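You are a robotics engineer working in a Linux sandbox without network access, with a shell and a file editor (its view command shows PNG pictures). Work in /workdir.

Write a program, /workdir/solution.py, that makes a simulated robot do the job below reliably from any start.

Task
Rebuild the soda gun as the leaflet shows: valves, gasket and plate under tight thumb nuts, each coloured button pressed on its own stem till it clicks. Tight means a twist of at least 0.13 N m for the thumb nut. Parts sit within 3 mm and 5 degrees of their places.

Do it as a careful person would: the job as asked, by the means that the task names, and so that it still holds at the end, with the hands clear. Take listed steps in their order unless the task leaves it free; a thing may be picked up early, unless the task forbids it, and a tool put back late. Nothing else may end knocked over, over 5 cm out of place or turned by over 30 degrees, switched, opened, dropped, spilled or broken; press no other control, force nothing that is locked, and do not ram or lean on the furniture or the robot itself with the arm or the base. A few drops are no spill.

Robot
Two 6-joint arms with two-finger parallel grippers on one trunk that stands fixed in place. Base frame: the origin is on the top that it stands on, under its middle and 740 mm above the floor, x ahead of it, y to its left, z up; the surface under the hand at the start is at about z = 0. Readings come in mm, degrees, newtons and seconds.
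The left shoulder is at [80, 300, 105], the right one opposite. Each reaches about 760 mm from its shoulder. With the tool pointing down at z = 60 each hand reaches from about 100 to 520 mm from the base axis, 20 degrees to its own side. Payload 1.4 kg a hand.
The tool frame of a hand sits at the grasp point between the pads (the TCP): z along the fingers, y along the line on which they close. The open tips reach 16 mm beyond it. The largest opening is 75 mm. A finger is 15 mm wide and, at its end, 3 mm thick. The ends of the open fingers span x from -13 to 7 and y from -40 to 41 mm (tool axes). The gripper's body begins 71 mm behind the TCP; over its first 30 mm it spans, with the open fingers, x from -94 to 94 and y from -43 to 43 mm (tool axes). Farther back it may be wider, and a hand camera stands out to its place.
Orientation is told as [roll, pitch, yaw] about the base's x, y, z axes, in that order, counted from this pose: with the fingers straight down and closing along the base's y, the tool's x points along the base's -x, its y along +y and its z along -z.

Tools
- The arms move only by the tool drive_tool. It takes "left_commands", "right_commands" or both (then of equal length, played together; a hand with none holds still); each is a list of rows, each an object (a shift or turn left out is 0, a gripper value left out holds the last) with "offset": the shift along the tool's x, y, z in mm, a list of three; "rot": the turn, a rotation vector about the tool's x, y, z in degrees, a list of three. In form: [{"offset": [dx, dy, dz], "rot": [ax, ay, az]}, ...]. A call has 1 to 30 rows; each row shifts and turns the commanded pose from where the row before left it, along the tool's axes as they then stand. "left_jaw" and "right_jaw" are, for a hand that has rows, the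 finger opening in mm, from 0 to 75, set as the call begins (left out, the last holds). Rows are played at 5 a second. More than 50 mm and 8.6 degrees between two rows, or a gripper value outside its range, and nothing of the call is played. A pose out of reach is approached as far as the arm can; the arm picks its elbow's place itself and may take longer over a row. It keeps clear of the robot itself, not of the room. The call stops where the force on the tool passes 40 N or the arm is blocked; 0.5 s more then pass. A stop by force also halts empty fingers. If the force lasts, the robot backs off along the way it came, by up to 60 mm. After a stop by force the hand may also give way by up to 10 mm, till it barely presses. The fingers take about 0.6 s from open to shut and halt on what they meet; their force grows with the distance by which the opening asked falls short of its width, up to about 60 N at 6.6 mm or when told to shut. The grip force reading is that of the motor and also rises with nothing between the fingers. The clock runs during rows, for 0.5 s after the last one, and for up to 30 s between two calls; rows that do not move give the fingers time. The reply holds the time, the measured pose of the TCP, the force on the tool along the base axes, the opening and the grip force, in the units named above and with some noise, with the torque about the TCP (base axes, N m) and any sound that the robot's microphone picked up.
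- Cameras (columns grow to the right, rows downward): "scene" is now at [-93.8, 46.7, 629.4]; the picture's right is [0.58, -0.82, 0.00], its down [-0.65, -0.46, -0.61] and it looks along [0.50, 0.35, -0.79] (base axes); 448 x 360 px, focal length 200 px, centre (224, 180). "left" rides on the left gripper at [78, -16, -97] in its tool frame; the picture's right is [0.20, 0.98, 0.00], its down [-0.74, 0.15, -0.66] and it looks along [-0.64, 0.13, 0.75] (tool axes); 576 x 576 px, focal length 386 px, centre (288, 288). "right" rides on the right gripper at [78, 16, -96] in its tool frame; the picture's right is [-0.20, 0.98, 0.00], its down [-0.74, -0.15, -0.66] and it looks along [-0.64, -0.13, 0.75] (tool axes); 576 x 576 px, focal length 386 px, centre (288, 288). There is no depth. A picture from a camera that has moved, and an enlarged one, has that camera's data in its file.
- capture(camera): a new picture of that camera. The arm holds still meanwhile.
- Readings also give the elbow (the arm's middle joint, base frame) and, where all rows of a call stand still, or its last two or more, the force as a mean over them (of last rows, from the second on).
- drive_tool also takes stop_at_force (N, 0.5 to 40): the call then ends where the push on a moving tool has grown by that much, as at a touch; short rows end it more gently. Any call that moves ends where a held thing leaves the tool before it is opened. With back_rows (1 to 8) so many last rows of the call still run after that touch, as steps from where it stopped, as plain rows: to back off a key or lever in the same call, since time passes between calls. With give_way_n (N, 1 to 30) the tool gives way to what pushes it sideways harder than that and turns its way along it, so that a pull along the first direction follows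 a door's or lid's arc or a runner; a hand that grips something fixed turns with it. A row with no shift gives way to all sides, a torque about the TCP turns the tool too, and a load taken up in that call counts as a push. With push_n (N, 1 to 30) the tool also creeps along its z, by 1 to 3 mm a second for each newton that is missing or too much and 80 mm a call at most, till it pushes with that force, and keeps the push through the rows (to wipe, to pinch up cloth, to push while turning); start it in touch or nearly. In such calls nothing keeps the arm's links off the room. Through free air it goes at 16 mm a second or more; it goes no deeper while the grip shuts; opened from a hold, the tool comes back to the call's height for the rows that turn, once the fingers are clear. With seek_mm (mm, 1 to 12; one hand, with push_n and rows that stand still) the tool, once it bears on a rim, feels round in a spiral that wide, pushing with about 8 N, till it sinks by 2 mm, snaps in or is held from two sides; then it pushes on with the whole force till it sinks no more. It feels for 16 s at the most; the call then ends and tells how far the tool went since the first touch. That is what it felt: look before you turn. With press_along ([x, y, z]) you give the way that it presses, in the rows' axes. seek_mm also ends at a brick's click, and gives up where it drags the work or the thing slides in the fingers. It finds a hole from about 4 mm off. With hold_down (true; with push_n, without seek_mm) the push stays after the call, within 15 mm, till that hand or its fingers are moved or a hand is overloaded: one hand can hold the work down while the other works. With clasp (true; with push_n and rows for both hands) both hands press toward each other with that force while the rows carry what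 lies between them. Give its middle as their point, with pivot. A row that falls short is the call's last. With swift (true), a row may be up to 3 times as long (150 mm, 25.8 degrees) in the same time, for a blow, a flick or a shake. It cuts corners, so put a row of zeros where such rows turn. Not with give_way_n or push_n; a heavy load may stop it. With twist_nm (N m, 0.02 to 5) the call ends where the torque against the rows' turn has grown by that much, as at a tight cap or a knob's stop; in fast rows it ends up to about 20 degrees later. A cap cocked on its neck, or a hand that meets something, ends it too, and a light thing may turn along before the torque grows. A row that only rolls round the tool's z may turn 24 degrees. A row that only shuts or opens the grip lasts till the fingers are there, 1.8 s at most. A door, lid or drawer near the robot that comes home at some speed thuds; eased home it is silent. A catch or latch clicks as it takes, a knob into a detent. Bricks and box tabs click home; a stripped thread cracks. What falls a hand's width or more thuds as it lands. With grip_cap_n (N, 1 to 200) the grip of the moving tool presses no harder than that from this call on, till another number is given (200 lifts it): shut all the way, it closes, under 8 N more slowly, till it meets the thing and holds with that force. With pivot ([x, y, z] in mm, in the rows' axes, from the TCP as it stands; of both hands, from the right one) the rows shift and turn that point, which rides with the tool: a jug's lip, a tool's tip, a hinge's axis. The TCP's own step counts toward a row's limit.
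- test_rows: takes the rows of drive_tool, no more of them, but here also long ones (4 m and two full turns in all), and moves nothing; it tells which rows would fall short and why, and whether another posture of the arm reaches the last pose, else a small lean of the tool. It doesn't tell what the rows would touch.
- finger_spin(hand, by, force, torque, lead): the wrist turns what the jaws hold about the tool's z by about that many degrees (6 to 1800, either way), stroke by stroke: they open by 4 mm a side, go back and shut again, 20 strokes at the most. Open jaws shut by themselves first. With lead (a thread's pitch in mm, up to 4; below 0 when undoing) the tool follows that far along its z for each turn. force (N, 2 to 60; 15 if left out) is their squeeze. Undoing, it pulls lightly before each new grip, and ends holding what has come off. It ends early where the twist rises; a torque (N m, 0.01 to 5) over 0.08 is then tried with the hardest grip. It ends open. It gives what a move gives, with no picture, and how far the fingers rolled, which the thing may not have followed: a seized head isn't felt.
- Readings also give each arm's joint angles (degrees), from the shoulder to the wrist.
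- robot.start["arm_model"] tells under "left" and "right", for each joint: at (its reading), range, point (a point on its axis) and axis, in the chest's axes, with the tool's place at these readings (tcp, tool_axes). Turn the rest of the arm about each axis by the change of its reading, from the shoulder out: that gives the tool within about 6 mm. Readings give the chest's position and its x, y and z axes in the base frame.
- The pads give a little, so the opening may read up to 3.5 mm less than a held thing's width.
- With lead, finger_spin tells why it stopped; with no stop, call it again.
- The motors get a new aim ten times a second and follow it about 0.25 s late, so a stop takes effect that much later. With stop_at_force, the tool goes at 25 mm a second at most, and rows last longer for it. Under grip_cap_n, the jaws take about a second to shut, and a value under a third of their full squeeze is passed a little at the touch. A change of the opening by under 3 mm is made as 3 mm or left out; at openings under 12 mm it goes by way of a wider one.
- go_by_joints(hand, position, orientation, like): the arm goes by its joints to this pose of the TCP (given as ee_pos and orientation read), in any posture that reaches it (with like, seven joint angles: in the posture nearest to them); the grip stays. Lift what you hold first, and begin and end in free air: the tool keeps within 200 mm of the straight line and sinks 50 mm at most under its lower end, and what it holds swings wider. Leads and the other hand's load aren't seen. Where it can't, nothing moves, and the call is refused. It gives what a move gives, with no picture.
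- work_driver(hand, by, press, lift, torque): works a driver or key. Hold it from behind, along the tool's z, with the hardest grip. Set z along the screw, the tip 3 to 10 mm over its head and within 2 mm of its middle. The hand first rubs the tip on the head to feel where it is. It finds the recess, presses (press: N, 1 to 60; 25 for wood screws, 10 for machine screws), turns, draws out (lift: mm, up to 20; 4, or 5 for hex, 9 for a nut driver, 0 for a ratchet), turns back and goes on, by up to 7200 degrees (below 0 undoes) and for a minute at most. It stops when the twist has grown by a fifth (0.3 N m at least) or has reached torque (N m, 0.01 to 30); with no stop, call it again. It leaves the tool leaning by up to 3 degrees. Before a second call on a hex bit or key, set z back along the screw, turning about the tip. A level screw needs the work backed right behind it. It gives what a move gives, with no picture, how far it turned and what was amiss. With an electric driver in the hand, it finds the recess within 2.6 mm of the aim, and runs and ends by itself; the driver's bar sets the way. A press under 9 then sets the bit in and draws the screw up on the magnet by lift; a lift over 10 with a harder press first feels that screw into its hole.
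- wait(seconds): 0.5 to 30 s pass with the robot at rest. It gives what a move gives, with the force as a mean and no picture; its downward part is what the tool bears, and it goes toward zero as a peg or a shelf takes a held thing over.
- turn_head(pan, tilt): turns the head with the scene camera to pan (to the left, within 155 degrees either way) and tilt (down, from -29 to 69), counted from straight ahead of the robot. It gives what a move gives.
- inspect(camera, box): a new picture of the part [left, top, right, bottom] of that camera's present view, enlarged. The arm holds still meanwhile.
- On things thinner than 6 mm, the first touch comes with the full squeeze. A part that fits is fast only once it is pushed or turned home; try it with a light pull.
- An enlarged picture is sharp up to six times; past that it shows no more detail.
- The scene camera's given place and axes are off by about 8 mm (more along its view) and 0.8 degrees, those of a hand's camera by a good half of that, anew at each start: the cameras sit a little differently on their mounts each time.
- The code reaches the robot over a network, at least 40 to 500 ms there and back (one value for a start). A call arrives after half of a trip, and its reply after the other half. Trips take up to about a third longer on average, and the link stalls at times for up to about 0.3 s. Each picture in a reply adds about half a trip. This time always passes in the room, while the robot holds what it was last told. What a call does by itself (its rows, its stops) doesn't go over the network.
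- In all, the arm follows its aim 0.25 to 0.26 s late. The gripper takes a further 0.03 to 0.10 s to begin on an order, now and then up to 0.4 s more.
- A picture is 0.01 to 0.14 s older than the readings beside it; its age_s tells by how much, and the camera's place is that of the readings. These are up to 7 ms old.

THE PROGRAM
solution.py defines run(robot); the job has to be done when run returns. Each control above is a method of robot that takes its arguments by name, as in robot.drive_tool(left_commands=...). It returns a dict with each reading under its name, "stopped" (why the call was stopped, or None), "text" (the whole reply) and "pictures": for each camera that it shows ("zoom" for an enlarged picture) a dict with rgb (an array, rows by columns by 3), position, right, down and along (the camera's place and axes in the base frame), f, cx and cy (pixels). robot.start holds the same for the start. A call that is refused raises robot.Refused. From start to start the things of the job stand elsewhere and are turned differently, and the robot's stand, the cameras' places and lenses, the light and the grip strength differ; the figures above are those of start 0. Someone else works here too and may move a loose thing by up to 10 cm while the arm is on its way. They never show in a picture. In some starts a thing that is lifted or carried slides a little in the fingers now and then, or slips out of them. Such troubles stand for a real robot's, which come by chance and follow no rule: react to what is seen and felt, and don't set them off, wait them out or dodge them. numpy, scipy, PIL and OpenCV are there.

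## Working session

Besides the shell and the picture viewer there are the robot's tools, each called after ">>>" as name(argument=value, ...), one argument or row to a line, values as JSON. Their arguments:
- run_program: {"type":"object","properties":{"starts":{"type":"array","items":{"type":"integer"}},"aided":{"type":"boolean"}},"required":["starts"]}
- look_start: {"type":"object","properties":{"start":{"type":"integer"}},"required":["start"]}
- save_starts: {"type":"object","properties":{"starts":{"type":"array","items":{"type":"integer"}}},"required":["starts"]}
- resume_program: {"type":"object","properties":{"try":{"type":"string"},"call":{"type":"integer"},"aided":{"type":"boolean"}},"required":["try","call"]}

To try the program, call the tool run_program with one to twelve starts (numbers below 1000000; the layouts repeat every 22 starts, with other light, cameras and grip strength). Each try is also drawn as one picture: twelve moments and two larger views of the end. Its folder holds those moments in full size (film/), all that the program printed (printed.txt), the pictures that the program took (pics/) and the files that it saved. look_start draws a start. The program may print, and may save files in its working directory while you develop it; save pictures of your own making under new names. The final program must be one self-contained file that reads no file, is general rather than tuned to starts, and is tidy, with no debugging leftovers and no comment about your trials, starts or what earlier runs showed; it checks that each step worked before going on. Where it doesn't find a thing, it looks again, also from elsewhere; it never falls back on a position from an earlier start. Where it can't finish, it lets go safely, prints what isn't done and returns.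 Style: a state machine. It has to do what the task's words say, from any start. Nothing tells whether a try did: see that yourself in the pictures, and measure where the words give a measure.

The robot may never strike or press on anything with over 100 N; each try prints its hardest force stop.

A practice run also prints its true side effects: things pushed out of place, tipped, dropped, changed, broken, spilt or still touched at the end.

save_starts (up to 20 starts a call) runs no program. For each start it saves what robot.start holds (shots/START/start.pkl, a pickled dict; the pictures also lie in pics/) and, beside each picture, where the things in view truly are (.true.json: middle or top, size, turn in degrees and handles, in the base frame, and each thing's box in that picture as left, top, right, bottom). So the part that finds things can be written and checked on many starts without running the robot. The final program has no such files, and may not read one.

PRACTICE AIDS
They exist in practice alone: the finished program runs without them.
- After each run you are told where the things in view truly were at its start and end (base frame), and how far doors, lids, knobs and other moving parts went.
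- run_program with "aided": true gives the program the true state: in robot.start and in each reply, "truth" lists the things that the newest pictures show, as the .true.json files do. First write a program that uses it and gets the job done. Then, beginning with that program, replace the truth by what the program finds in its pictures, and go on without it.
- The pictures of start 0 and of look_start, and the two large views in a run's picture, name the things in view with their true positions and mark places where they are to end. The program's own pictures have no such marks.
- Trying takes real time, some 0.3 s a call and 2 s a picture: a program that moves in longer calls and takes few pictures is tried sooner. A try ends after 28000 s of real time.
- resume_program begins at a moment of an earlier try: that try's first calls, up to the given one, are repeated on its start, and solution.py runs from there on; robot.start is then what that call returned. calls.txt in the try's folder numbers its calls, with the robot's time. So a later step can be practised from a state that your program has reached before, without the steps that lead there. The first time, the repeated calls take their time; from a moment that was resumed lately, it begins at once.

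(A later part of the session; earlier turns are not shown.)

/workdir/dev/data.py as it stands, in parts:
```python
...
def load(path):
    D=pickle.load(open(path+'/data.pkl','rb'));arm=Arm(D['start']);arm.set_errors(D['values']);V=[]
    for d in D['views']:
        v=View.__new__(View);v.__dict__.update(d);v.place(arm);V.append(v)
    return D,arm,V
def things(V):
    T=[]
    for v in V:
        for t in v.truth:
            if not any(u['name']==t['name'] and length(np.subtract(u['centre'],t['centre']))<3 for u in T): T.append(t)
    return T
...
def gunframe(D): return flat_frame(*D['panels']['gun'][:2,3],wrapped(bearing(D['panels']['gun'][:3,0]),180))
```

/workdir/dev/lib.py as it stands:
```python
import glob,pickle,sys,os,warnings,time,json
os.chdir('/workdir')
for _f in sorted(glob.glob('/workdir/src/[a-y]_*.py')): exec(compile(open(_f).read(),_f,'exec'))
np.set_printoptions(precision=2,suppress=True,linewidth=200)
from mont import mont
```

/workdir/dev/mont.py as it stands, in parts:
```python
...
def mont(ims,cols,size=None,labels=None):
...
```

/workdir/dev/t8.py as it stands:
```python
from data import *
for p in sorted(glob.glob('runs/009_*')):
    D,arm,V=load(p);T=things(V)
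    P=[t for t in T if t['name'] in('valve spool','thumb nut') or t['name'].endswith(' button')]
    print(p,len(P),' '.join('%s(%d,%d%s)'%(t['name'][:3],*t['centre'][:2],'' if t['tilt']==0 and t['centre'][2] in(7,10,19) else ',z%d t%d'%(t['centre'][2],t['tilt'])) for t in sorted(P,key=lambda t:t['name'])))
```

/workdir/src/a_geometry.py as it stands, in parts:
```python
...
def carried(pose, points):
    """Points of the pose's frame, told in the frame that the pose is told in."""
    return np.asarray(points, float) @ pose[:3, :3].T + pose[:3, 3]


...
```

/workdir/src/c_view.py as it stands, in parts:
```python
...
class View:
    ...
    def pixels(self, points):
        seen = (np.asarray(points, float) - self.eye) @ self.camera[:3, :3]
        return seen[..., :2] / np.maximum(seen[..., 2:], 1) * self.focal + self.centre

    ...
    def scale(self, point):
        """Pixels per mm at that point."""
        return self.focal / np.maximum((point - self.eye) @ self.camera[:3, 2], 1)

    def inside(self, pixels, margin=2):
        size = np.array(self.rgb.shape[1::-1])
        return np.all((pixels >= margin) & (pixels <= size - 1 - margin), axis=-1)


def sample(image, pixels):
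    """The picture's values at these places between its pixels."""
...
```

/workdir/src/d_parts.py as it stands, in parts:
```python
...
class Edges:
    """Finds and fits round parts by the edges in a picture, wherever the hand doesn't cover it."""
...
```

>>> run_program(
  starts=[2,3,6,7,9,10,11,12,13,14,15,16],
  aided=true,
)

```text
start 2: the program ran to its end; ended at 80 s after 64 calls; force stops 0; side effects: none; picture: runs/012_start2/film.png
truly, at the start (base frame, mm): valve spool middle [425.0, 409.0, 19.0], turned 112.0 degrees; valve spool middle [502.0, 499.0, 19.0], turned 169.0 degrees; gun gasket middle [480.0, 310.0, 13.0], turned -89.0 degrees; button plate middle [477.0, 89.0, 14.0], turned -83.0 degrees; thumb nut middle [119.0, 55.0, 10.0], turned 78.0 degrees; bar torch middle [398.0, -389.0, 54.0], turned -30.0 degrees; snuffer lid middle [475.0, -245.0, 35.0], turned -90.0 degrees; serving slate middle [360.0, -225.0, 9.0], turned -90.0 degrees; gasket rest middle [480.0, 310.0, 6.0], turned -89.0 degrees; brass chimney middle [255.0, -255.0, 14.0], turned -90.0 degrees; valve holder middle [370.0, 495.0, 9.0], turned -90.0 degrees; soda gun leaflet middle [629.0, 280.0, 133.0], turned -90.0 degrees; rim seal middle [255.0, -155.0, 6.0], turned -90.0 degrees; smoke top middle [475.0, -105.0, 18.0], turned -90.0 degrees; smoker leaflet middle [629.0, -225.0, 133.0], turned -90.0 degrees; ice block middle [380.0, -45.0, 22.0], turned -78.0 degrees
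truly, at the end (base frame, mm): valve spool middle [264.0, 240.0, 19.0], turned -159.0 degrees; valve spool middle [290.0, 385.0, 19.0], turned -14.0 degrees; valve spool middle [172.0, 336.0, 19.0], turned -25.0 degrees; valve spool middle [425.0, 409.0, 19.0], turned 112.0 degrees; valve spool middle [204.0, 294.0, 19.0], turned 132.0 degrees; valve spool middle [502.0, 499.0, 19.0], turned 169.0 degrees; valve spool middle [269.0, 328.0, 19.0], turned 59.0 degrees; gun gasket middle [480.0, 310.0, 13.0], turned -89.0 degrees; button plate middle [477.0, 89.0, 14.0], turned -83.0 degrees; thumb nut middle [119.0, 55.0, 10.0], turned 78.0 degrees; brown button middle [215.0, 409.0, 7.0], turned 70.0 degrees; green button middle [208.0, 345.0, 7.0], turned 161.0 degrees; white button middle [126.0, 517.0, 7.0], turned -93.0 degrees; red button middle [251.0, 85.0, 7.0], turned -73.0 degrees; bar torch middle [398.0, -389.0, 54.0], turned -30.0 degrees; snuffer lid middle [475.0, -245.0, 35.0], turned -90.0 degrees
calls 64 real 126 [13, 15, 11, 0] [2, 2] 0.54 True

start 3: the program ran to its end; ended at 98 s after 63 calls; force stops 0; side effects: none; picture: runs/012_start3/film.png
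truly, at the start (base frame, mm): valve spool middle [416.0, 425.0, 19.0], turned 40.0 degrees; valve spool middle [543.0, 533.0, 19.0], turned -34.0 degrees; valve spool middle [414.0, 244.0, 19.0], turned -18.0 degrees; gun gasket middle [473.0, 326.0, 13.0], turned -91.0 degrees; button plate middle [475.0, 130.0, 14.0], turned -90.0 degrees; thumb nut middle [147.0, 207.0, 10.0], turned -41.0 degrees; thumb nut middle [212.0, 181.0, 10.0], turned 179.0 degrees; brown button middle [137.0, 59.0, 7.0], turned -67.0 degrees; green button middle [499.0, 556.0, 7.0], turned 156.0 degrees; bar torch middle [398.0, -389.0, 54.0], turned -30.0 degrees; snuffer lid middle [475.0, -245.0, 35.0], turned -90.0 degrees; gasket rest middle [473.0, 326.0, 6.0], turned -91.0 degrees; serving slate middle [360.0, -225.0, 9.0], turned -90.0 degrees; brass chimney middle [255.0, -255.0, 14.0], turned -90.0 degrees; plate rest middle [475.0, 130.0, 6.0], turned -90.0 degrees; soda gun leaflet middle [625.0, 283.0, 133.0], turned -88.0 degrees
truly, at the end (base frame, mm): valve spool middle [416.0, 425.0, 19.0], turned 40.0 degrees; valve spool middle [232.0, 442.0, 19.0], turned 84.0 degrees; valve spool middle [543.0, 533.0, 19.0], turned -34.0 degrees; valve spool middle [273.0, 323.0, 19.0], turned -146.0 degrees; valve spool middle [195.0, 318.0, 19.0], turned -88.0 degrees; gun gasket middle [473.0, 326.0, 13.0], turned -91.0 degrees; button plate middle [475.0, 130.0, 14.0], turned -90.0 degrees; thumb nut middle [147.0, 207.0, 10.0], turned -41.0 degrees; thumb nut middle [212.0, 181.0, 10.0], turned 179.0 degrees; brown button middle [137.0, 59.0, 7.0], turned -67.0 degrees; green button middle [499.0, 556.0, 7.0], turned 156.0 degrees; white button middle [230.0, 311.0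, 7.0], turned -53.0 degrees; red button middle [267.0, 400.0, 7.0], turned -10.0 degrees; blue button middle [228.0, 271.0, 7.0], turned -156.0 degrees; orange button middle [279.0, 283.0, 7.0], turned -139.0 degrees; purple button middle [249.0, 128.0, 7.0], turned 113.0 degrees
calls 63 real 128 [16, 15, 12, 0] [2, 2] 0.54 True

start 6: the program ran to its end; ended at 109 s after 63 calls; force stops 0; side effects: none; picture: runs/012_start6/film.png
truly, at the start (base frame, mm): valve spool middle [373.0, 571.0, 19.0], turned -86.0 degrees; valve spool middle [354.0, 463.0, 24.0], turned -59.0 degrees; valve spool middle [286.0, 587.0, 19.0], turned 50.0 degrees; valve spool middle [572.0, 529.0, 19.0], turned 101.0 degrees; valve spool middle [443.0, 601.0, 19.0], turned 9.0 degrees; gun gasket middle [490.0, 286.0, 13.0], turned -90.0 degrees; button plate middle [487.0, 91.0, 14.0], turned -91.0 degrees; thumb nut middle [143.0, 306.0, 10.0], turned 28.0 degrees; bar torch middle [398.0, -389.0, 54.0], turned -30.0 degrees; snuffer lid middle [475.0, -245.0, 35.0], turned -90.0 degrees; serving slate middle [360.0, -225.0, 9.0], turned -90.0 degrees; brass chimney middle [255.0, -255.0, 14.0], turned -90.0 degrees; smoke top middle [475.0, -105.0, 18.0], turned -90.0 degrees; rim seal middle [255.0, -155.0, 6.0], turned -90.0 degrees; smoker leaflet middle [629.0, -225.0, 133.0], turned -90.0 degrees; valve holder middle [375.0, 483.0, 9.0], turned -91.0 degrees
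truly, at the end (base frame, mm): valve spool middle [266.0, 345.0, 19.0], turned -91.0 degrees; valve spool middle [572.0, 529.0, 19.0], turned 101.0 degrees; valve spool middle [258.0, 249.0, 19.0], turned 101.0 degrees; valve spool middle [443.0, 601.0, 19.0], turned 9.0 degrees; valve spool middle [288.0, 408.0, 19.0], turned 59.0 degrees; gun gasket middle [490.0, 286.0, 13.0], turned -90.0 degrees; button plate middle [487.0, 91.0, 14.0], turned -91.0 degrees; thumb nut middle [143.0, 306.0, 10.0], turned 28.0 degrees; brown button middle [285.0, 60.0, 7.0], turned 155.0 degrees; yellow button middle [290.0, 289.0, 7.0], turned -161.0 degrees; white button middle [252.0, 408.0, 7.0], turned 150.0 degrees; orange button middle [103.0, 466.0, 7.0], turned 17.0 degrees; purple button middle [226.0, 266.0, 7.0], turned -21.0 degrees; bar torch middle [398.0, -389.0, 54.0], turned -30.0 degrees; snuffer lid middle [475.0, -245.0, 35.0], turned -90.0 degrees; serving slate middle [360.0, -225.0, 9.0], turned -90.0 degrees
calls 63 real 144 [14, 16, 12, 0] [2, 2] 0.40 True

start 7: the program ran to its end; ended at 99 s after 68 calls; force stops 0; side effects: none; picture: runs/012_start7/film.png
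truly, at the start (base frame, mm): valve spool middle [424.0, 360.0, 19.0], turned 76.0 degrees; valve spool middle [416.0, 188.0, 19.0], turned -101.0 degrees; valve spool middle [422.0, 237.0, 19.0], turned -103.0 degrees; gun gasket middle [478.0, 334.0, 13.0], turned -93.0 degrees; button plate middle [475.0, 130.0, 14.0], turned -90.0 degrees; thumb nut middle [130.0, 200.0, 10.0], turned 79.0 degrees; thumb nut middle [144.0, 94.0, 10.0], turned -91.0 degrees; bar torch middle [398.0, -389.0, 54.0], turned -30.0 degrees; snuffer lid middle [475.0, -245.0, 35.0], turned -90.0 degrees; gasket rest middle [478.0, 334.0, 6.0], turned -93.0 degrees; serving slate middle [360.0, -225.0, 9.0], turned -90.0 degrees; brass chimney middle [255.0, -255.0, 14.0], turned -90.0 degrees; plate rest middle [475.0, 130.0, 6.0], turned -90.0 degrees; valve holder middle [370.0, 495.0, 9.0], turned -90.0 degrees; soda gun leaflet middle [627.0, 342.0, 133.0], turned -91.0 degrees; rim seal middle [255.0, -155.0, 6.0], turned -90.0 degrees
truly, at the end (base frame, mm): valve spool middle [424.0, 360.0, 19.0], turned 76.0 degrees; valve spool middle [250.0, 299.0, 19.0], turned 88.0 degrees; valve spool middle [146.0, 322.0, 19.0], turned -59.0 degrees; valve spool middle [252.0, 387.0, 19.0], turned 152.0 degrees; valve spool middle [486.0, 580.0, 19.0], turned 80.0 degrees; gun gasket middle [478.0, 334.0, 13.0], turned -93.0 degrees; button plate middle [475.0, 130.0, 14.0], turned -90.0 degrees; thumb nut middle [130.0, 200.0, 10.0], turned 79.0 degrees; thumb nut middle [144.0, 94.0, 10.0], turned -91.0 degrees; green button middle [261.0, 307.0, 7.0], turned 126.0 degrees; yellow button middle [209.0, 355.0, 7.0], turned 172.0 degrees; white button middle [125.0, 377.0,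 7.0], turned -120.0 degrees; red button middle [284.0, 579.0, 7.0], turned -118.0 degrees; blue button middle [298.0, 224.0, 7.0], turned 127.0 degrees; orange button middle [286.0, 364.0, 7.0], turned 118.0 degrees; bar torch middle [398.0, -389.0, 54.0], turned -30.0 degrees
calls 68 real 138 [16, 15, 11, 0] [2, 2] 0.45 True

start 9: the program ran to its end; ended at 97 s after 62 calls; force stops 0; side effects: none; picture: runs/012_start9/film.png
truly, at the start (base frame, mm): valve spool middle [424.0, 354.0, 19.0], turned -15.0 degrees; valve spool middle [408.0, 159.0, 19.0], turned -59.0 degrees; gun gasket middle [485.0, 351.0, 13.0], turned -90.0 degrees; button plate middle [486.0, 130.0, 14.0], turned -90.0 degrees; thumb nut middle [138.0, 41.0, 10.0], turned -119.0 degrees; thumb nut middle [270.0, 134.0, 10.0], turned 71.0 degrees; bar torch middle [398.0, -389.0, 54.0], turned -30.0 degrees; snuffer lid middle [475.0, -245.0, 35.0], turned -90.0 degrees; serving slate middle [360.0, -225.0, 9.0], turned -90.0 degrees; gasket rest middle [485.0, 351.0, 6.0], turned -90.0 degrees; brass chimney middle [255.0, -255.0, 14.0], turned -90.0 degrees; plate rest middle [486.0, 130.0, 6.0], turned -90.0 degrees; soda gun leaflet middle [629.0, 280.0, 133.0], turned -90.0 degrees; valve holder middle [370.0, 495.0, 9.0], turned -90.0 degrees; rim seal middle [255.0, -155.0, 6.0], turned -90.0 degrees; smoke top middle [475.0, -105.0, 18.0], turned -90.0 degrees
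truly, at the end (base frame, mm): valve spool middle [220.0, 249.0, 19.0], turned 15.0 degrees; valve spool middle [202.0, 379.0, 19.0], turned -173.0 degrees; valve spool middle [257.0, 268.0, 19.0], turned -75.0 degrees; valve spool middle [424.0, 354.0, 19.0], turned -15.0 degrees; valve spool middle [240.0, 220.0, 19.0], turned 113.0 degrees; valve spool middle [389.0, 404.0, 22.0], turned 170.0 degrees; valve spool middle [295.0, 308.0, 19.0], turned -70.0 degrees; gun gasket middle [485.0, 351.0, 13.0], turned -90.0 degrees; button plate middle [486.0, 130.0, 14.0], turned -90.0 degrees; thumb nut middle [138.0, 41.0, 10.0], turned -119.0 degrees; thumb nut middle [270.0, 134.0, 10.0], turned 71.0 degrees; green button middle [249.0, 405.0, 7.0], turned -10.0 degrees; white button middle [514.0, 620.0, 7.0], turned -116.0 degrees; red button middle [239.0, 326.0, 7.0], turned 0.0 degrees; blue button middle [256.0, 26.0, 7.0], turned -131.0 degrees; purple button middle [367.0, 581.0, 7.0], turned 117.0 degrees
calls 62 real 140 [16, 15, 12, 0] [2, 2] 0.59 True

start 10: the program ran to its end; ended at 92 s after 68 calls; force stops 0; side effects: none; picture: runs/012_start10/film.png
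truly, at the start (base frame, mm): valve spool middle [409.0, 394.0, 19.0], turned 139.0 degrees; valve spool middle [415.0, 254.0, 19.0], turned -117.0 degrees; valve spool middle [519.0, 494.0, 19.0], turned 147.0 degrees; gun gasket middle [475.0, 340.0, 13.0], turned -90.0 degrees; button plate middle [464.0, 132.0, 14.0], turned -94.0 degrees; white button middle [404.0, 431.0, 7.0], turned -121.0 degrees; bar torch middle [398.0, -389.0, 54.0], turned -30.0 degrees; snuffer lid middle [475.0, -245.0, 35.0], turned -90.0 degrees; serving slate middle [360.0, -225.0, 9.0], turned -90.0 degrees; gasket rest middle [475.0, 340.0, 6.0], turned -90.0 degrees; brass chimney middle [255.0, -255.0, 14.0], turned -90.0 degrees; plate rest middle [464.0, 132.0, 6.0], turned -94.0 degrees; valve holder middle [370.0, 495.0, 9.0], turned -90.0 degrees; soda gun leaflet middle [621.0, 240.0, 133.0], turned -91.0 degrees; rim seal middle [255.0, -155.0, 6.0], turned -90.0 degrees; smoke top middle [475.0, -105.0, 18.0], turned -90.0 degrees
truly, at the end (base frame, mm): valve spool middle [409.0, 394.0, 19.0], turned 139.0 degrees; valve spool middle [114.0, 397.0, 5.0], turned -48.0 degrees; valve spool middle [281.0, 316.0, 19.0], turned 33.0 degrees; valve spool middle [429.0, 580.0, 19.0], turned 103.0 degrees; valve spool middle [519.0, 494.0, 19.0], turned 147.0 degrees; gun gasket middle [475.0, 340.0, 13.0], turned -90.0 degrees; button plate middle [464.0, 132.0, 14.0], turned -94.0 degrees; thumb nut middle [179.0, 375.0, 10.0], turned 138.0 degrees; thumb nut middle [292.0, 371.0, 10.0], turned -93.0 degrees; white button middle [404.0, 431.0, 7.0], turned -121.0 degrees; blue button middle [228.0, 230.0, 7.0], turned -117.0 degrees; bar torch middle [398.0, -389.0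, 54.0], turned -30.0 degrees; snuffer lid middle [475.0, -245.0, 35.0], turned -90.0 degrees; serving slate middle [360.0, -225.0, 9.0], turned -90.0 degrees; brass chimney middle [255.0, -255.0, 14.0], turned -90.0 degrees; gasket rest middle [475.0, 340.0, 6.0], turned -90.0 degrees
calls 68 real 146 [13, 15, 11, 0] [2, 2] 0.52 True

start 11: the program ran to its end; ended at 80 s after 62 calls; force stops 0; side effects: none; picture: runs/012_start11/film.png
truly, at the start (base frame, mm): valve spool middle [407.0, 201.0, 19.0], turned 33.0 degrees; gun gasket middle [471.0, 309.0, 13.0], turned -88.0 degrees; button plate middle [464.0, 90.0, 14.0], turned -93.0 degrees; thumb nut middle [225.0, 197.0, 10.0], turned 122.0 degrees; thumb nut middle [191.0, 128.0, 10.0], turned 63.0 degrees; green button middle [408.0, 374.0, 7.0], turned 130.0 degrees; purple button middle [409.0, 243.0, 7.0], turned -144.0 degrees; bar torch middle [398.0, -389.0, 54.0], turned -30.0 degrees; snuffer lid middle [475.0, -245.0, 35.0], turned -90.0 degrees; gasket rest middle [471.0, 309.0, 6.0], turned -88.0 degrees; serving slate middle [360.0, -225.0, 9.0], turned -90.0 degrees; brass chimney middle [255.0, -255.0, 14.0], turned -90.0 degrees; soda gun leaflet middle [629.0, 280.0, 133.0], turned -90.0 degrees; valve holder middle [370.0, 495.0, 9.0], turned -90.0 degrees; rim seal middle [255.0, -155.0, 6.0], turned -90.0 degrees; smoke top middle [475.0, -105.0, 18.0], turned -90.0 degrees
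truly, at the end (base frame, mm): valve spool middle [229.0, 355.0, 19.0], turned 42.0 degrees; valve spool middle [240.0, 155.0, 19.0], turned 31.0 degrees; valve spool middle [255.0, 239.0, 19.0], turned 127.0 degrees; valve spool middle [204.0, 312.0, 19.0], turned 72.0 degrees; valve spool middle [441.0, 579.0, 19.0], turned -8.0 degrees; valve spool middle [253.0, 412.0, 19.0], turned 19.0 degrees; gun gasket middle [471.0, 309.0, 13.0], turned -88.0 degrees; button plate middle [464.0, 90.0, 14.0], turned -93.0 degrees; thumb nut middle [225.0, 197.0, 10.0], turned 122.0 degrees; thumb nut middle [191.0, 128.0, 10.0], turned 63.0 degrees; green button middle [408.0, 374.0, 7.0], turned 130.0 degrees; yellow button middle [295.0, 96.0, 7.0], turned 171.0 degrees; orange button middle [248.0, 467.0, 7.0], turned 101.0 degrees; purple button middle [409.0, 243.0, 7.0], turned -144.0 degrees; bar torch middle [398.0, -389.0, 54.0], turned -30.0 degrees; snuffer lid middle [475.0, -245.0, 35.0], turned -90.0 degrees
calls 62 real 126 [14, 16, 12, 0] [2, 2] 0.51 True

start 12: the program ran to its end; ended at 85 s after 62 calls; force stops 0; side effects: none; picture: runs/012_start12/film.png
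truly, at the start (base frame, mm): valve spool middle [423.0, 421.0, 19.0], turned 27.0 degrees; gun gasket middle [475.0, 340.0, 13.0], turned -90.0 degrees; button plate middle [475.0, 130.0, 14.0], turned -90.0 degrees; thumb nut middle [414.0, 138.0, 10.0], turned 164.0 degrees; green button middle [416.0, 261.0, 7.0], turned 119.0 degrees; bar torch middle [398.0, -389.0, 54.0], turned -30.0 degrees; snuffer lid middle [475.0, -245.0, 35.0], turned -90.0 degrees; serving slate middle [360.0, -225.0, 9.0], turned -90.0 degrees; gasket rest middle [475.0, 340.0, 6.0], turned -90.0 degrees; brass chimney middle [255.0, -255.0, 14.0], turned -90.0 degrees; plate rest middle [475.0, 130.0, 6.0], turned -90.0 degrees; valve holder middle [370.0, 495.0, 9.0], turned -90.0 degrees; soda gun leaflet middle [631.0, 274.0, 133.0], turned -90.0 degrees; rim seal middle [255.0, -155.0, 6.0], turned -90.0 degrees; smoke top middle [475.0, -105.0, 18.0], turned -90.0 degrees; smoker leaflet middle [629.0, -225.0, 133.0], turned -90.0 degrees
truly, at the end (base frame, mm): valve spool middle [285.0, 596.0, 19.0], turned 71.0 degrees; valve spool middle [270.0, 410.0, 19.0], turned 117.0 degrees; valve spool middle [398.0, 614.0, 19.0], turned 25.0 degrees; valve spool middle [423.0, 421.0, 19.0], turned 27.0 degrees; valve spool middle [243.0, 448.0, 19.0], turned -58.0 degrees; valve spool middle [175.0, 336.0, 19.0], turned -70.0 degrees; valve spool middle [432.0, 582.0, 19.0], turned 160.0 degrees; gun gasket middle [475.0, 340.0, 13.0], turned -90.0 degrees; button plate middle [475.0, 130.0, 14.0], turned -90.0 degrees; brown button middle [149.0, 461.0, 7.0], turned -29.0 degrees; green button middle [416.0, 261.0, 7.0], turned 119.0 degrees; white button middle [252.0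, 225.0, 7.0], turned 37.0 degrees; blue button middle [274.0, 267.0, 7.0], turned 178.0 degrees; purple button middle [176.0, 296.0, 7.0], turned 82.0 degrees; bar torch middle [398.0, -389.0, 54.0], turned -30.0 degrees; snuffer lid middle [475.0, -245.0, 35.0], turned -90.0 degrees
calls 62 real 123 [14, 15, 12, 0] [2, 2] 0.41 True

start 13: the program ran to its end; ended at 81 s after 67 calls; force stops 0; side effects: none; picture: runs/012_start13/film.png
truly, at the start (base frame, mm): valve spool middle [481.0, 483.0, 19.0], turned -73.0 degrees; gun gasket middle [470.0, 319.0, 13.0], turned -90.0 degrees; button plate middle [463.0, 85.0, 14.0], turned -89.0 degrees; thumb nut middle [234.0, 305.0, 10.0], turned -153.0 degrees; bar torch middle [398.0, -389.0, 54.0], turned -30.0 degrees; snuffer lid middle [475.0, -245.0, 35.0], turned -90.0 degrees; gasket rest middle [470.0, 319.0, 6.0], turned -90.0 degrees; serving slate middle [360.0, -225.0, 9.0], turned -90.0 degrees; brass chimney middle [255.0, -255.0, 14.0], turned -90.0 degrees; valve holder middle [370.0, 495.0, 9.0], turned -90.0 degrees; soda gun leaflet middle [616.0, 364.0, 133.0], turned -90.0 degrees; smoke top middle [475.0, -105.0, 18.0], turned -90.0 degrees; rim seal middle [255.0, -155.0, 6.0], turned -90.0 degrees; smoker leaflet middle [629.0, -225.0, 133.0], turned -90.0 degrees; plate rest middle [463.0, 85.0, 6.0], turned -89.0 degrees; ice block middle [380.0, -45.0, 22.0], turned -78.0 degrees
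truly, at the end (base frame, mm): valve spool middle [275.0, 221.0, 19.0], turned -175.0 degrees; valve spool middle [291.0, 428.0, 19.0], turned -179.0 degrees; valve spool middle [163.0, 373.0, 19.0], turned 27.0 degrees; valve spool middle [281.0, 379.0, 19.0], turned 0.0 degrees; valve spool middle [252.0, 266.0, 19.0], turned 83.0 degrees; valve spool middle [227.0, 236.0, 19.0], turned -78.0 degrees; valve spool middle [481.0, 483.0, 19.0], turned -73.0 degrees; gun gasket middle [470.0, 319.0, 13.0], turned -90.0 degrees; button plate middle [463.0, 85.0, 14.0], turned -89.0 degrees; thumb nut middle [234.0, 305.0, 10.0], turned -153.0 degrees; brown button middle [286.0, 293.0, 7.0], turned -42.0 degrees; orange button middle [401.0, 610.0, 7.0], turned 136.0 degrees; purple button middle [409.0, 352.0, 7.0], turned 151.0 degrees; bar torch middle [398.0, -389.0, 54.0], turned -30.0 degrees; snuffer lid middle [475.0, -245.0, 35.0], turned -90.0 degrees; serving slate middle [360.0, -225.0, 9.0], turned -90.0 degrees
calls 67 real 136 [14, 16, 10, 0] [2, 2] 0.51 True

start 14: the program ran to its end; ended at 89 s after 62 calls; force stops 0; side effects: none; picture: runs/012_start14/film.png
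truly, at the start (base frame, mm): valve spool middle [512.0, 526.0, 19.0], turned 25.0 degrees; valve spool middle [487.0, 483.0, 19.0], turned -42.0 degrees; valve spool middle [410.0, 312.0, 19.0], turned -102.0 degrees; gun gasket middle [470.0, 326.0, 13.0], turned -87.0 degrees; button plate middle [483.0, 82.0, 14.0], turned -92.0 degrees; thumb nut middle [240.0, 198.0, 10.0], turned 42.0 degrees; thumb nut middle [135.0, 219.0, 10.0], turned -100.0 degrees; yellow button middle [471.0, 204.0, 7.0], turned -145.0 degrees; red button middle [490.0, 447.0, 7.0], turned -178.0 degrees; bar torch middle [398.0, -389.0, 54.0], turned -30.0 degrees; snuffer lid middle [475.0, -245.0, 35.0], turned -90.0 degrees; serving slate middle [360.0, -225.0, 9.0], turned -90.0 degrees; gasket rest middle [470.0, 326.0, 6.0], turned -87.0 degrees; brass chimney middle [255.0, -255.0, 14.0], turned -90.0 degrees; soda gun leaflet middle [629.0, 280.0, 133.0], turned -90.0 degrees; smoke top middle [475.0, -105.0, 18.0], turned -90.0 degrees
truly, at the end (base frame, mm): valve spool middle [512.0, 526.0, 19.0], turned 25.0 degrees; valve spool middle [170.0, 476.0, 19.0], turned -141.0 degrees; valve spool middle [267.0, 302.0, 19.0], turned -3.0 degrees; valve spool middle [487.0, 483.0, 19.0], turned -42.0 degrees; valve spool middle [410.0, 312.0, 19.0], turned -102.0 degrees; gun gasket middle [470.0, 326.0, 13.0], turned -87.0 degrees; button plate middle [483.0, 82.0, 14.0], turned -92.0 degrees; thumb nut middle [240.0, 198.0, 10.0], turned 42.0 degrees; thumb nut middle [135.0, 219.0, 10.0], turned -100.0 degrees; brown button middle [258.0, 247.0, 7.0], turned -167.0 degrees; white button middle [238.0, 65.0, 7.0], turned -61.0 degrees; red button middle [490.0, 447.0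, 7.0], turned -178.0 degrees; orange button middle [264.0, 398.0, 7.0], turned -133.0 degrees; purple button middle [218.0, 441.0, 7.0], turned -30.0 degrees; bar torch middle [398.0, -389.0, 54.0], turned -30.0 degrees; snuffer lid middle [475.0, -245.0, 35.0], turned -90.0 degrees
calls 62 real 135 [14, 15, 11, 0] [2, 2] 0.59 True

start 15: the program ran to its end; ended at 79 s after 65 calls; force stops 0; side effects: none; picture: runs/012_start15/film.png
truly, at the start (base frame, mm): valve spool middle [171.0, 554.0, 19.0], turned -58.0 degrees; valve spool middle [380.0, 611.0, 19.0], turned 58.0 degrees; gun gasket middle [482.0, 336.0, 13.0], turned -91.0 degrees; button plate middle [482.0, 82.0, 14.0], turned -92.0 degrees; white button middle [297.0, 603.0, 7.0], turned -73.0 degrees; bar torch middle [398.0, -389.0, 54.0], turned -30.0 degrees; snuffer lid middle [475.0, -245.0, 35.0], turned -90.0 degrees; serving slate middle [360.0, -225.0, 9.0], turned -90.0 degrees; brass chimney middle [255.0, -255.0, 14.0], turned -90.0 degrees; rim seal middle [255.0, -155.0, 6.0], turned -90.0 degrees; smoke top middle [475.0, -105.0, 18.0], turned -90.0 degrees; smoker leaflet middle [629.0, -225.0, 133.0], turned -90.0 degrees; valve holder middle [370.0, 495.0, 9.0], turned -90.0 degrees; ice block middle [380.0, -45.0, 22.0], turned -78.0 degrees; ice dish middle [380.0, -45.0, 5.0], turned -90.0 degrees; rocks glass middle [270.0, -45.0, 42.0], turned -90.0 degrees
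truly, at the end (base frame, mm): valve spool middle [287.0, 238.0, 19.0], turned -94.0 degrees; valve spool middle [241.0, 418.0, 19.0], turned -98.0 degrees; valve spool middle [217.0, 261.0, 19.0], turned 44.0 degrees; valve spool middle [477.0, 476.0, 19.0], turned -158.0 degrees; valve spool middle [380.0, 611.0, 19.0], turned 58.0 degrees; valve spool middle [211.0, 466.0, 19.0], turned 142.0 degrees; gun gasket middle [482.0, 336.0, 13.0], turned -91.0 degrees; button plate middle [482.0, 82.0, 14.0], turned -92.0 degrees; thumb nut middle [279.0, 292.0, 10.0], turned 28.0 degrees; blue button middle [210.0, 330.0, 7.0], turned 45.0 degrees; orange button middle [410.0, 571.0, 7.0], turned -98.0 degrees; purple button middle [232.0, 387.0, 7.0], turned 127.0 degrees; bar torch middle [398.0, -389.0, 54.0], turned -30.0 degrees; snuffer lid middle [475.0, -245.0, 35.0], turned -90.0 degrees; serving slate middle [360.0, -225.0, 9.0], turned -90.0 degrees; brass chimney middle [255.0, -255.0, 14.0], turned -90.0 degrees
calls 65 real 129 [15, 15, 10, 0] [2, 2] 0.47 True

start 16: the program ran to its end; ended at 107 s after 62 calls; force stops 0; side effects: none; picture: runs/012_start16/film.png
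truly, at the start (base frame, mm): valve spool middle [374.0, 554.0, 19.0], turned -161.0 degrees; valve spool middle [353.0, 645.0, 19.0], turned 154.0 degrees; gun gasket middle [452.0, 347.0, 13.0], turned -86.0 degrees; button plate middle [479.0, 136.0, 14.0], turned -85.0 degrees; green button middle [515.0, 535.0, 7.0], turned -171.0 degrees; white button middle [431.0, 604.0, 7.0], turned 66.0 degrees; bar torch middle [398.0, -389.0, 54.0], turned -30.0 degrees; snuffer lid middle [475.0, -245.0, 35.0], turned -90.0 degrees; serving slate middle [360.0, -225.0, 9.0], turned -90.0 degrees; brass chimney middle [255.0, -255.0, 14.0], turned -90.0 degrees; rim seal middle [255.0, -155.0, 6.0], turned -90.0 degrees; smoke top middle [475.0, -105.0, 18.0], turned -90.0 degrees; smoker leaflet middle [629.0, -225.0, 133.0], turned -90.0 degrees; valve holder middle [370.0, 495.0, 9.0], turned -90.0 degrees; ice block middle [380.0, -45.0, 22.0], turned -78.0 degrees; ice dish middle [380.0, -45.0, 5.0], turned -90.0 degrees
truly, at the end (base frame, mm): valve spool middle [257.0, 289.0, 19.0], turned -62.0 degrees; valve spool middle [271.0, 246.0, 19.0], turned -101.0 degrees; valve spool middle [145.0, 429.0, 19.0], turned 176.0 degrees; valve spool middle [488.0, 468.0, 19.0], turned -61.0 degrees; valve spool middle [227.0, 381.0, 19.0], turned 70.0 degrees; gun gasket middle [452.0, 347.0, 13.0], turned -86.0 degrees; button plate middle [479.0, 136.0, 14.0], turned -85.0 degrees; thumb nut middle [174.0, 274.0, 10.0], turned -31.0 degrees; thumb nut middle [226.0, 126.0, 10.0], turned 70.0 degrees; green button middle [515.0, 535.0, 7.0], turned -171.0 degrees; white button middle [431.0, 604.0, 7.0], turned 66.0 degrees; orange button middle [238.0, 336.0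, 7.0], turned 73.0 degrees; purple button middle [256.0, 430.0, 7.0], turned -99.0 degrees; bar torch middle [398.0, -389.0, 54.0], turned -30.0 degrees; snuffer lid middle [475.0, -245.0, 35.0], turned -90.0 degrees; serving slate middle [360.0, -225.0, 9.0], turned -90.0 degrees
calls 62 real 144 [13, 14, 12, 0] [2, 2] 0.47 True
```

>>> run_program(
  starts=[17,18,19],
  aided=true,
)

```text
start 17: the program ran to its end; ended at 104 s after 66 calls; force stops 0; side effects: none; picture: runs/013_start17/film.png
truly, at the start (base frame, mm): valve spool middle [365.0, 360.0, 19.0], turned 93.0 degrees; valve spool middle [372.0, 230.0, 5.0], turned 91.0 degrees; gun gasket middle [416.0, 330.0, 13.0], turned -89.0 degrees; button plate middle [419.0, 134.0, 14.0], turned -86.0 degrees; thumb nut middle [105.0, 136.0, 10.0], turned -153.0 degrees; snuffer lid middle [425.0, -245.0, 35.0], turned -90.0 degrees; gasket rest middle [416.0, 330.0, 6.0], turned -89.0 degrees; bar torch middle [348.0, -389.0, 54.0], turned -30.0 degrees; serving slate middle [310.0, -225.0, 9.0], turned -90.0 degrees; soda gun leaflet middle [579.0, 280.0, 133.0], turned -90.0 degrees; smoker leaflet middle [579.0, -225.0, 133.0], turned -90.0 degrees; plate rest middle [419.0, 134.0, 6.0], turned -86.0 degrees; smoke top middle [425.0, -105.0, 18.0], turned -90.0 degrees; brass chimney middle [205.0, -255.0, 14.0], turned -90.0 degrees; valve holder middle [337.0, 498.0, 9.0], turned -94.0 degrees; rim seal middle [205.0, -155.0, 6.0], turned -90.0 degrees
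truly, at the end (base frame, mm): valve spool middle [199.0, 370.0, 19.0], turned 17.0 degrees; valve spool middle [199.0, 407.0, 19.0], turned 23.0 degrees; valve spool middle [359.0, 516.0, 24.0], turned -121.0 degrees; valve spool middle [365.0, 360.0, 19.0], turned 93.0 degrees; valve spool middle [231.0, 396.0, 19.0], turned 137.0 degrees; valve spool middle [247.0, 287.0, 19.0], turned 16.0 degrees; gun gasket middle [416.0, 330.0, 13.0], turned -89.0 degrees; button plate middle [419.0, 134.0, 14.0], turned -86.0 degrees; thumb nut middle [105.0, 136.0, 10.0], turned -153.0 degrees; brown button middle [201.0, 210.0, 7.0], turned 20.0 degrees; green button middle [160.0, 455.0, 7.0], turned -55.0 degrees; blue button middle [230.0, 147.0, 7.0], turned 15.0 degrees; orange button middle [359.0, 570.0, 7.0], turned 89.0 degrees; snuffer lid middle [425.0, -245.0, 35.0], turned -90.0 degrees; bar torch middle [348.0, -389.0, 54.0], turned -30.0 degrees; serving slate middle [310.0, -225.0, 9.0], turned -90.0 degrees
calls 66 real 118 [15, 16, 14, 0] [2, 2] 0.52 True

start 18: the program ran to its end; ended at 103 s after 62 calls; force stops 0; side effects: none; picture: runs/013_start18/film.png
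truly, at the start (base frame, mm): valve spool middle [414.0, 301.0, 19.0], turned -98.0 degrees; valve spool middle [411.0, 425.0, 19.0], turned -174.0 degrees; gun gasket middle [475.0, 340.0, 13.0], turned -90.0 degrees; button plate middle [458.0, 125.0, 14.0], turned -103.0 degrees; thumb nut middle [178.0, 107.0, 10.0], turned 105.0 degrees; thumb nut middle [117.0, 66.0, 10.0], turned 68.0 degrees; orange button middle [279.0, 61.0, 7.0], turned 103.0 degrees; bar torch middle [398.0, -389.0, 54.0], turned -30.0 degrees; gasket rest middle [475.0, 340.0, 6.0], turned -90.0 degrees; snuffer lid middle [475.0, -245.0, 35.0], turned -90.0 degrees; serving slate middle [360.0, -225.0, 9.0], turned -90.0 degrees; brass chimney middle [255.0, -255.0, 14.0], turned -90.0 degrees; plate rest middle [458.0, 125.0, 6.0], turned -103.0 degrees; soda gun leaflet middle [624.0, 275.0, 133.0], turned -92.0 degrees; valve holder middle [370.0, 495.0, 9.0], turned -90.0 degrees; smoke top middle [475.0, -105.0, 18.0], turned -90.0 degrees
truly, at the end (base frame, mm): valve spool middle [414.0, 301.0, 19.0], turned -98.0 degrees; valve spool middle [245.0, 309.0, 19.0], turned -172.0 degrees; valve spool middle [411.0, 425.0, 19.0], turned -174.0 degrees; valve spool middle [496.0, 600.0, 19.0], turned -96.0 degrees; valve spool middle [107.0, 494.0, 19.0], turned 35.0 degrees; valve spool middle [245.0, 270.0, 19.0], turned -176.0 degrees; valve spool middle [202.0, 365.0, 19.0], turned 37.0 degrees; valve spool middle [300.0, 269.0, 19.0], turned 125.0 degrees; gun gasket middle [475.0, 340.0, 13.0], turned -90.0 degrees; button plate middle [458.0, 125.0, 14.0], turned -103.0 degrees; thumb nut middle [178.0, 107.0, 10.0], turned 105.0 degrees; thumb nut middle [117.0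, 66.0, 10.0], turned 68.0 degrees; brown button middle [237.0, 436.0, 7.0], turned -23.0 degrees; white button middle [425.0, 567.0, 7.0], turned 37.0 degrees; orange button middle [279.0, 61.0, 7.0], turned 103.0 degrees; purple button middle [166.0, 433.0, 7.0], turned -169.0 degrees
calls 62 real 121 [14, 15, 12, 0] [2, 2] 0.42 True

start 19: the program ran to its end; ended at 104 s after 64 calls; force stops 0; side effects: none; picture: runs/013_start19/film.png
truly, at the start (base frame, mm): valve spool middle [159.0, 561.0, 19.0], turned 85.0 degrees; valve spool middle [203.0, 563.0, 19.0], turned -118.0 degrees; valve spool middle [291.0, 605.0, 19.0], turned 148.0 degrees; valve spool middle [288.0, 575.0, 19.0], turned 54.0 degrees; valve spool middle [340.0, 564.0, 19.0], turned -90.0 degrees; gun gasket middle [432.0, 342.0, 13.0], turned -90.0 degrees; button plate middle [428.0, 88.0, 14.0], turned -88.0 degrees; thumb nut middle [209.0, 176.0, 10.0], turned -170.0 degrees; thumb nut middle [210.0, 282.0, 10.0], turned 3.0 degrees; yellow button middle [263.0, 62.0, 7.0], turned -92.0 degrees; blue button middle [157.0, 262.0, 7.0], turned 22.0 degrees; snuffer lid middle [425.0, -245.0, 35.0], turned -90.0 degrees; bar torch middle [348.0, -389.0, 54.0], turned -30.0 degrees; serving slate middle [310.0, -225.0, 9.0], turned -90.0 degrees; smoker leaflet middle [579.0, -225.0, 133.0], turned -90.0 degrees; valve holder middle [320.0, 495.0, 9.0], turned -90.0 degrees
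truly, at the end (base frame, mm): valve spool middle [460.0, 505.0, 19.0], turned -41.0 degrees; valve spool middle [340.0, 564.0, 19.0], turned -90.0 degrees; valve spool middle [244.0, 318.0, 19.0], turned 51.0 degrees; valve spool middle [178.0, 392.0, 19.0], turned 60.0 degrees; gun gasket middle [432.0, 342.0, 13.0], turned -90.0 degrees; button plate middle [428.0, 88.0, 14.0], turned -88.0 degrees; thumb nut middle [209.0, 176.0, 10.0], turned -170.0 degrees; thumb nut middle [210.0, 282.0, 10.0], turned 3.0 degrees; green button middle [191.0, 458.0, 7.0], turned -32.0 degrees; yellow button middle [263.0, 62.0, 7.0], turned -92.0 degrees; white button middle [146.0, 336.0, 7.0], turned 129.0 degrees; blue button middle [157.0, 262.0, 7.0], turned 22.0 degrees; orange button middle [210.0, 217.0, 7.0], turned -78.0 degrees; purple button middle [217.0, 373.0, 7.0], turned -109.0 degrees; snuffer lid middle [425.0, -245.0, 35.0], turned -90.0 degrees; bar torch middle [348.0, -389.0, 54.0], turned -30.0 degrees
calls 64 real 121 [15, 16, 13, 0] [2, 2] 0.53 True
```

```bash
cd /workdir; export OMP_NUM_THREADS=1; sed -i "s#runs/009_\*#runs/01[23]_*#" dev/t8.py; python3 dev/t8.py | sed 's/runs.01._//' | cut -c1-330
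cat > dev/t4.py <<'E'
from data import *
ims=[];lab=[]
for p in sorted(glob.glob('runs/01[23]_*'))+['runs/009_start%d'%k for k in(0,1,4,5,8)]:
    D,arm,V=load(p);T=things(V);G=gunframe(D);gx=310 if p[-2:] in('17','19') else 360
    L=[t for t in T if t['name']=='soda gun leaflet'][0];c=np.array(L['centre'])-[gx,280,0]
    u,w=np.meshgrid(np.linspace(200,-200,1000),np.linspace(100,15,260))
    P=carried(G,np.dstack([c[0]-97+0*u+w/1.37,c[1]+u,w]))[:,600:]
    best=None
    for v in V:
        if v.focal>800: continue
        px=v.pixels(P);s=(sample(Edges(v).free,px)*v.inside(px)).mean()*min(v.scale(P[130,200]),3)**.3
        if best is None or s>best[0]: best=(s,sample(v.rgb,px))
    ims.append(np.clip(best[1][:,:,::-1]*1.3,0,255).astype(np.uint8));lab.append(p.split('_')[1])
cv2.imwrite('out/a.png',mont(ims,5,330,lab))
E
python3 dev/t4.py
```

```text
start10 18 blu(228,230) bro(129,71) gre(224,192) ora(236,130) pur(303,126) red(301,71) thu(292,371) thu(179,375) val(409,394) val(415,254) val(281,316) val(114,397,z5 t90) val(169,528) val(551,493) val(429,580) val(519,494) whi(404,431) yel(168,161)
start11 18 blu(369,72) bro(280,162) gre(408,374) ora(248,467) pur(409,243) red(140,192) thu(225,197) thu(191,128) val(353,435) val(253,412) val(240,155) val(229,355) val(255,239) val(204,312) val(441,579) val(407,201) whi(357,589) yel(295,96)
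start12 18 blu(274,267) bro(149,461) gre(416,261) ora(166,232) pur(176,296) red(472,-4) thu(414,138) thu(281,160) val(270,410) val(423,421) val(175,336) val(398,614) val(243,448) val(432,582) val(339,589) val(285,596) whi(252,225) yel(106,186)
start13 18 blu(370,20) bro(286,293) gre(291,108) ora(401,610) pur(409,352) red(212,541) thu(234,305) thu(393,171) val(291,428) val(281,379) val(481,483) val(275,221) val(252,266) val(227,236) val(163,373) val(338,622) whi(176,218) yel(328,74)
start14 18 blu(179,135) bro(258,247) gre(167,291) ora(264,398) pur(218,441) red(490,447) thu(240,198) thu(135,219) val(512,526) val(487,483) val(303,153) val(267,302) val(170,476) val(107,357) val(299,590) val(410,312) whi(238,65) yel(471,204)
start15 18 blu(210,330) bro(251,153) gre(285,60) ora(410,571) pur(232,387) red(450,220) thu(279,292) thu(172,137) val(477,476) val(287,238) val(291,180) val(217,261) val(241,418) val(380,611) val(211,466) val(171,554) whi(297,603) yel(227,221)
start16 18 blu(165,219) bro(261,51) gre(515,535) ora(238,336) pur(256,430) red(386,19) thu(226,126) thu(174,274) val(488,468) val(292,189) val(257,289) val(271,246) val(145,429) val(374,554) val(227,381) val(353,645) whi(431,604) yel(408,91)
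start2 18 blu(367,39) bro(215,409) gre(208,345) ora(131,262) pur(203,150) red(251,85) thu(119,55) thu(404,154) val(290,385) val(425,409) val(502,499) val(264,240) val(204,294) val(269,328) val(172,336) val(243,631) whi(126,517) yel(296,112)
start3 18 blu(228,271) bro(137,59) gre(499,556) ora(279,283) pur(249,128) red(267,400) thu(147,207) thu(212,181) val(416,425) val(414,244) val(273,323) val(195,318) val(232,442) val(264,444) val(281,586) val(543,533) whi(230,311) yel(308,78)
start6 18 blu(368,71) bro(285,60) gre(115,240) ora(103,466) pur(226,266) red(155,240) thu(143,306) thu(406,155) val(354,463,z24 t0) val(572,529) val(288,408) val(266,345) val(258,249) val(373,571) val(443,601) val(286,587) whi(252,408) yel(290,289)
start7 18 blu(298,224) bro(282,125) gre(261,307) ora(286,364) pur(336,84) red(284,579) thu(130,200) thu(144,94) val(424,360) val(416,188) val(422,237) val(252,387) val(486,580) val(292,160) val(250,299) val(146,322) whi(125,377) yel(209,355)
start9 18 blu(256,26) bro(205,191) gre(249,405) ora(326,644) pur(367,581) red(239,326) thu(138,41) thu(270,134) val(424,354) val(295,308) val(408,159) val(220,249) val(240,220) val(257,268) val(202,379) val(389,404,z22 t0) whi(514,620) yel(401,77)
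start17 18 blu(230,147) bro(201,210) gre(160,455) ora(359,570) pur(150,84) red(192,81) thu(105,136) thu(342,142) val(365,360) val(372,230,z5 t90) val(247,287) val(199,370) val(199,407) val(359,516,z24 t0) val(231,396) val(178,534) whi(212,537) yel(285,75)
start18 18 blu(195,194) bro(237,436) gre(297,589) ora(279,61) pur(166,433) red(148,235) thu(178,107) thu(117,66) val(414,301) val(411,425) val(300,269) val(245,309) val(245,270) val(202,365) val(496,600) val(107,494) whi(425,567) yel(274,120)
start19 18 blu(157,262) bro(360,147) gre(191,458) ora(210,217) pur(217,373) red(260,128) thu(209,176) thu(210,282) val(460,505) val(244,318) val(340,564) val(178,392) val(291,605) val(288,575) val(159,561) val(203,563) whi(146,336) yel(263,62)
```

View /workdir/out/a.png

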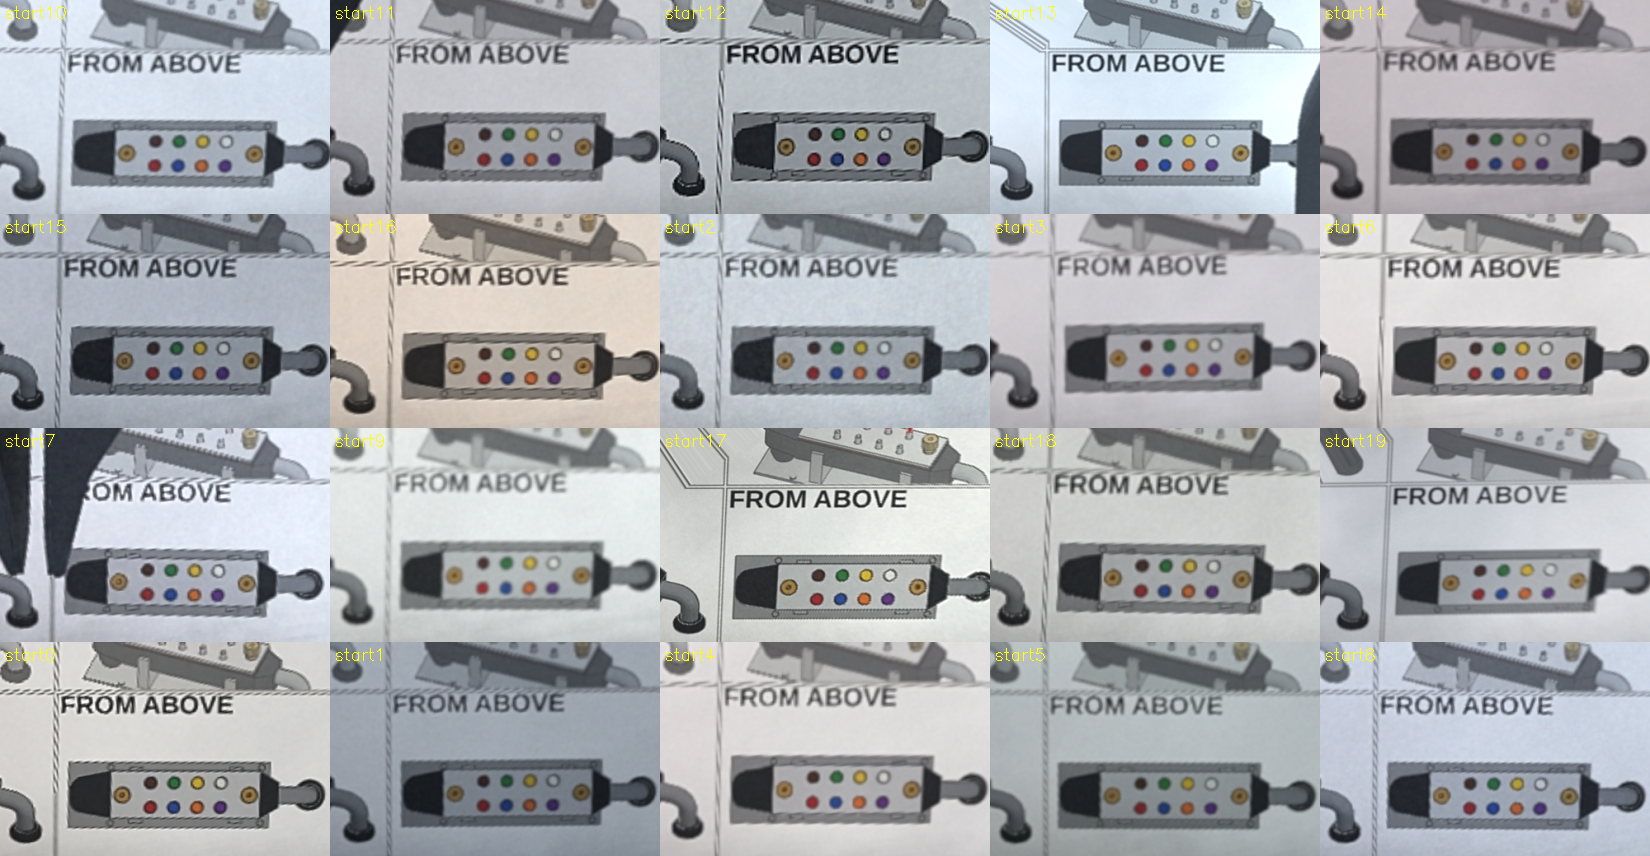

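```bash
cd /workdir; export OMP_NUM_THREADS=1; cat > dev/t5.py <<'E'
from data import *
D,arm,V=load('runs/012_start9');G=gunframe(D);V=[v for v in V if v.focal<800]
def box(x,y,z): return np.array(list(itertools.product(x,y,z)),float)
def loft(*secs): return np.array([[s*w,y,z] for y,w,lo,hi in secs for s in(-1,1) for z in(lo,hi)],float)
B=eval(sys.argv[1])
from scipy.spatial import ConvexHull
ims=[]
for k in eval(sys.argv[2]):
    v=V[k];K=1.5;im=cv2.resize((255*(v.rgb[:,:,::-1]/255.)**.55).astype(np.uint8),None,fx=K,fy=K,interpolation=cv2.INTER_CUBIC)
    for b in B:
        px=(v.pixels(carried(G,b))+.5)*K-.5
        cv2.polylines(im,[cv2.convexHull((px*16).astype(np.int32))],True,(0,255,0),1,cv2.LINE_AA,4)
    ims.append(im[:640])
cv2.imwrite('out/a.png',mont(ims,2,None,eval(sys.argv[2])))
E
python3 dev/t5.py "[loft((-90,30,25,66),(90,30,25,66)),loft((90,26,25,66),(136,20,20,55)),loft((-90,26,25,64),(-108,16,30,60)),loft((-108,11,38,60),(-140,11,30,58),(-160,11,0,30)),loft((-100,40,0,4),(130,40,0,4)),loft((55,36,0,55),(70,36,0,55)),loft((-55,36,0,55),(-70,36,0,55))]" "[12,13,20,21,1,19]"
```

```text
(no output)
```

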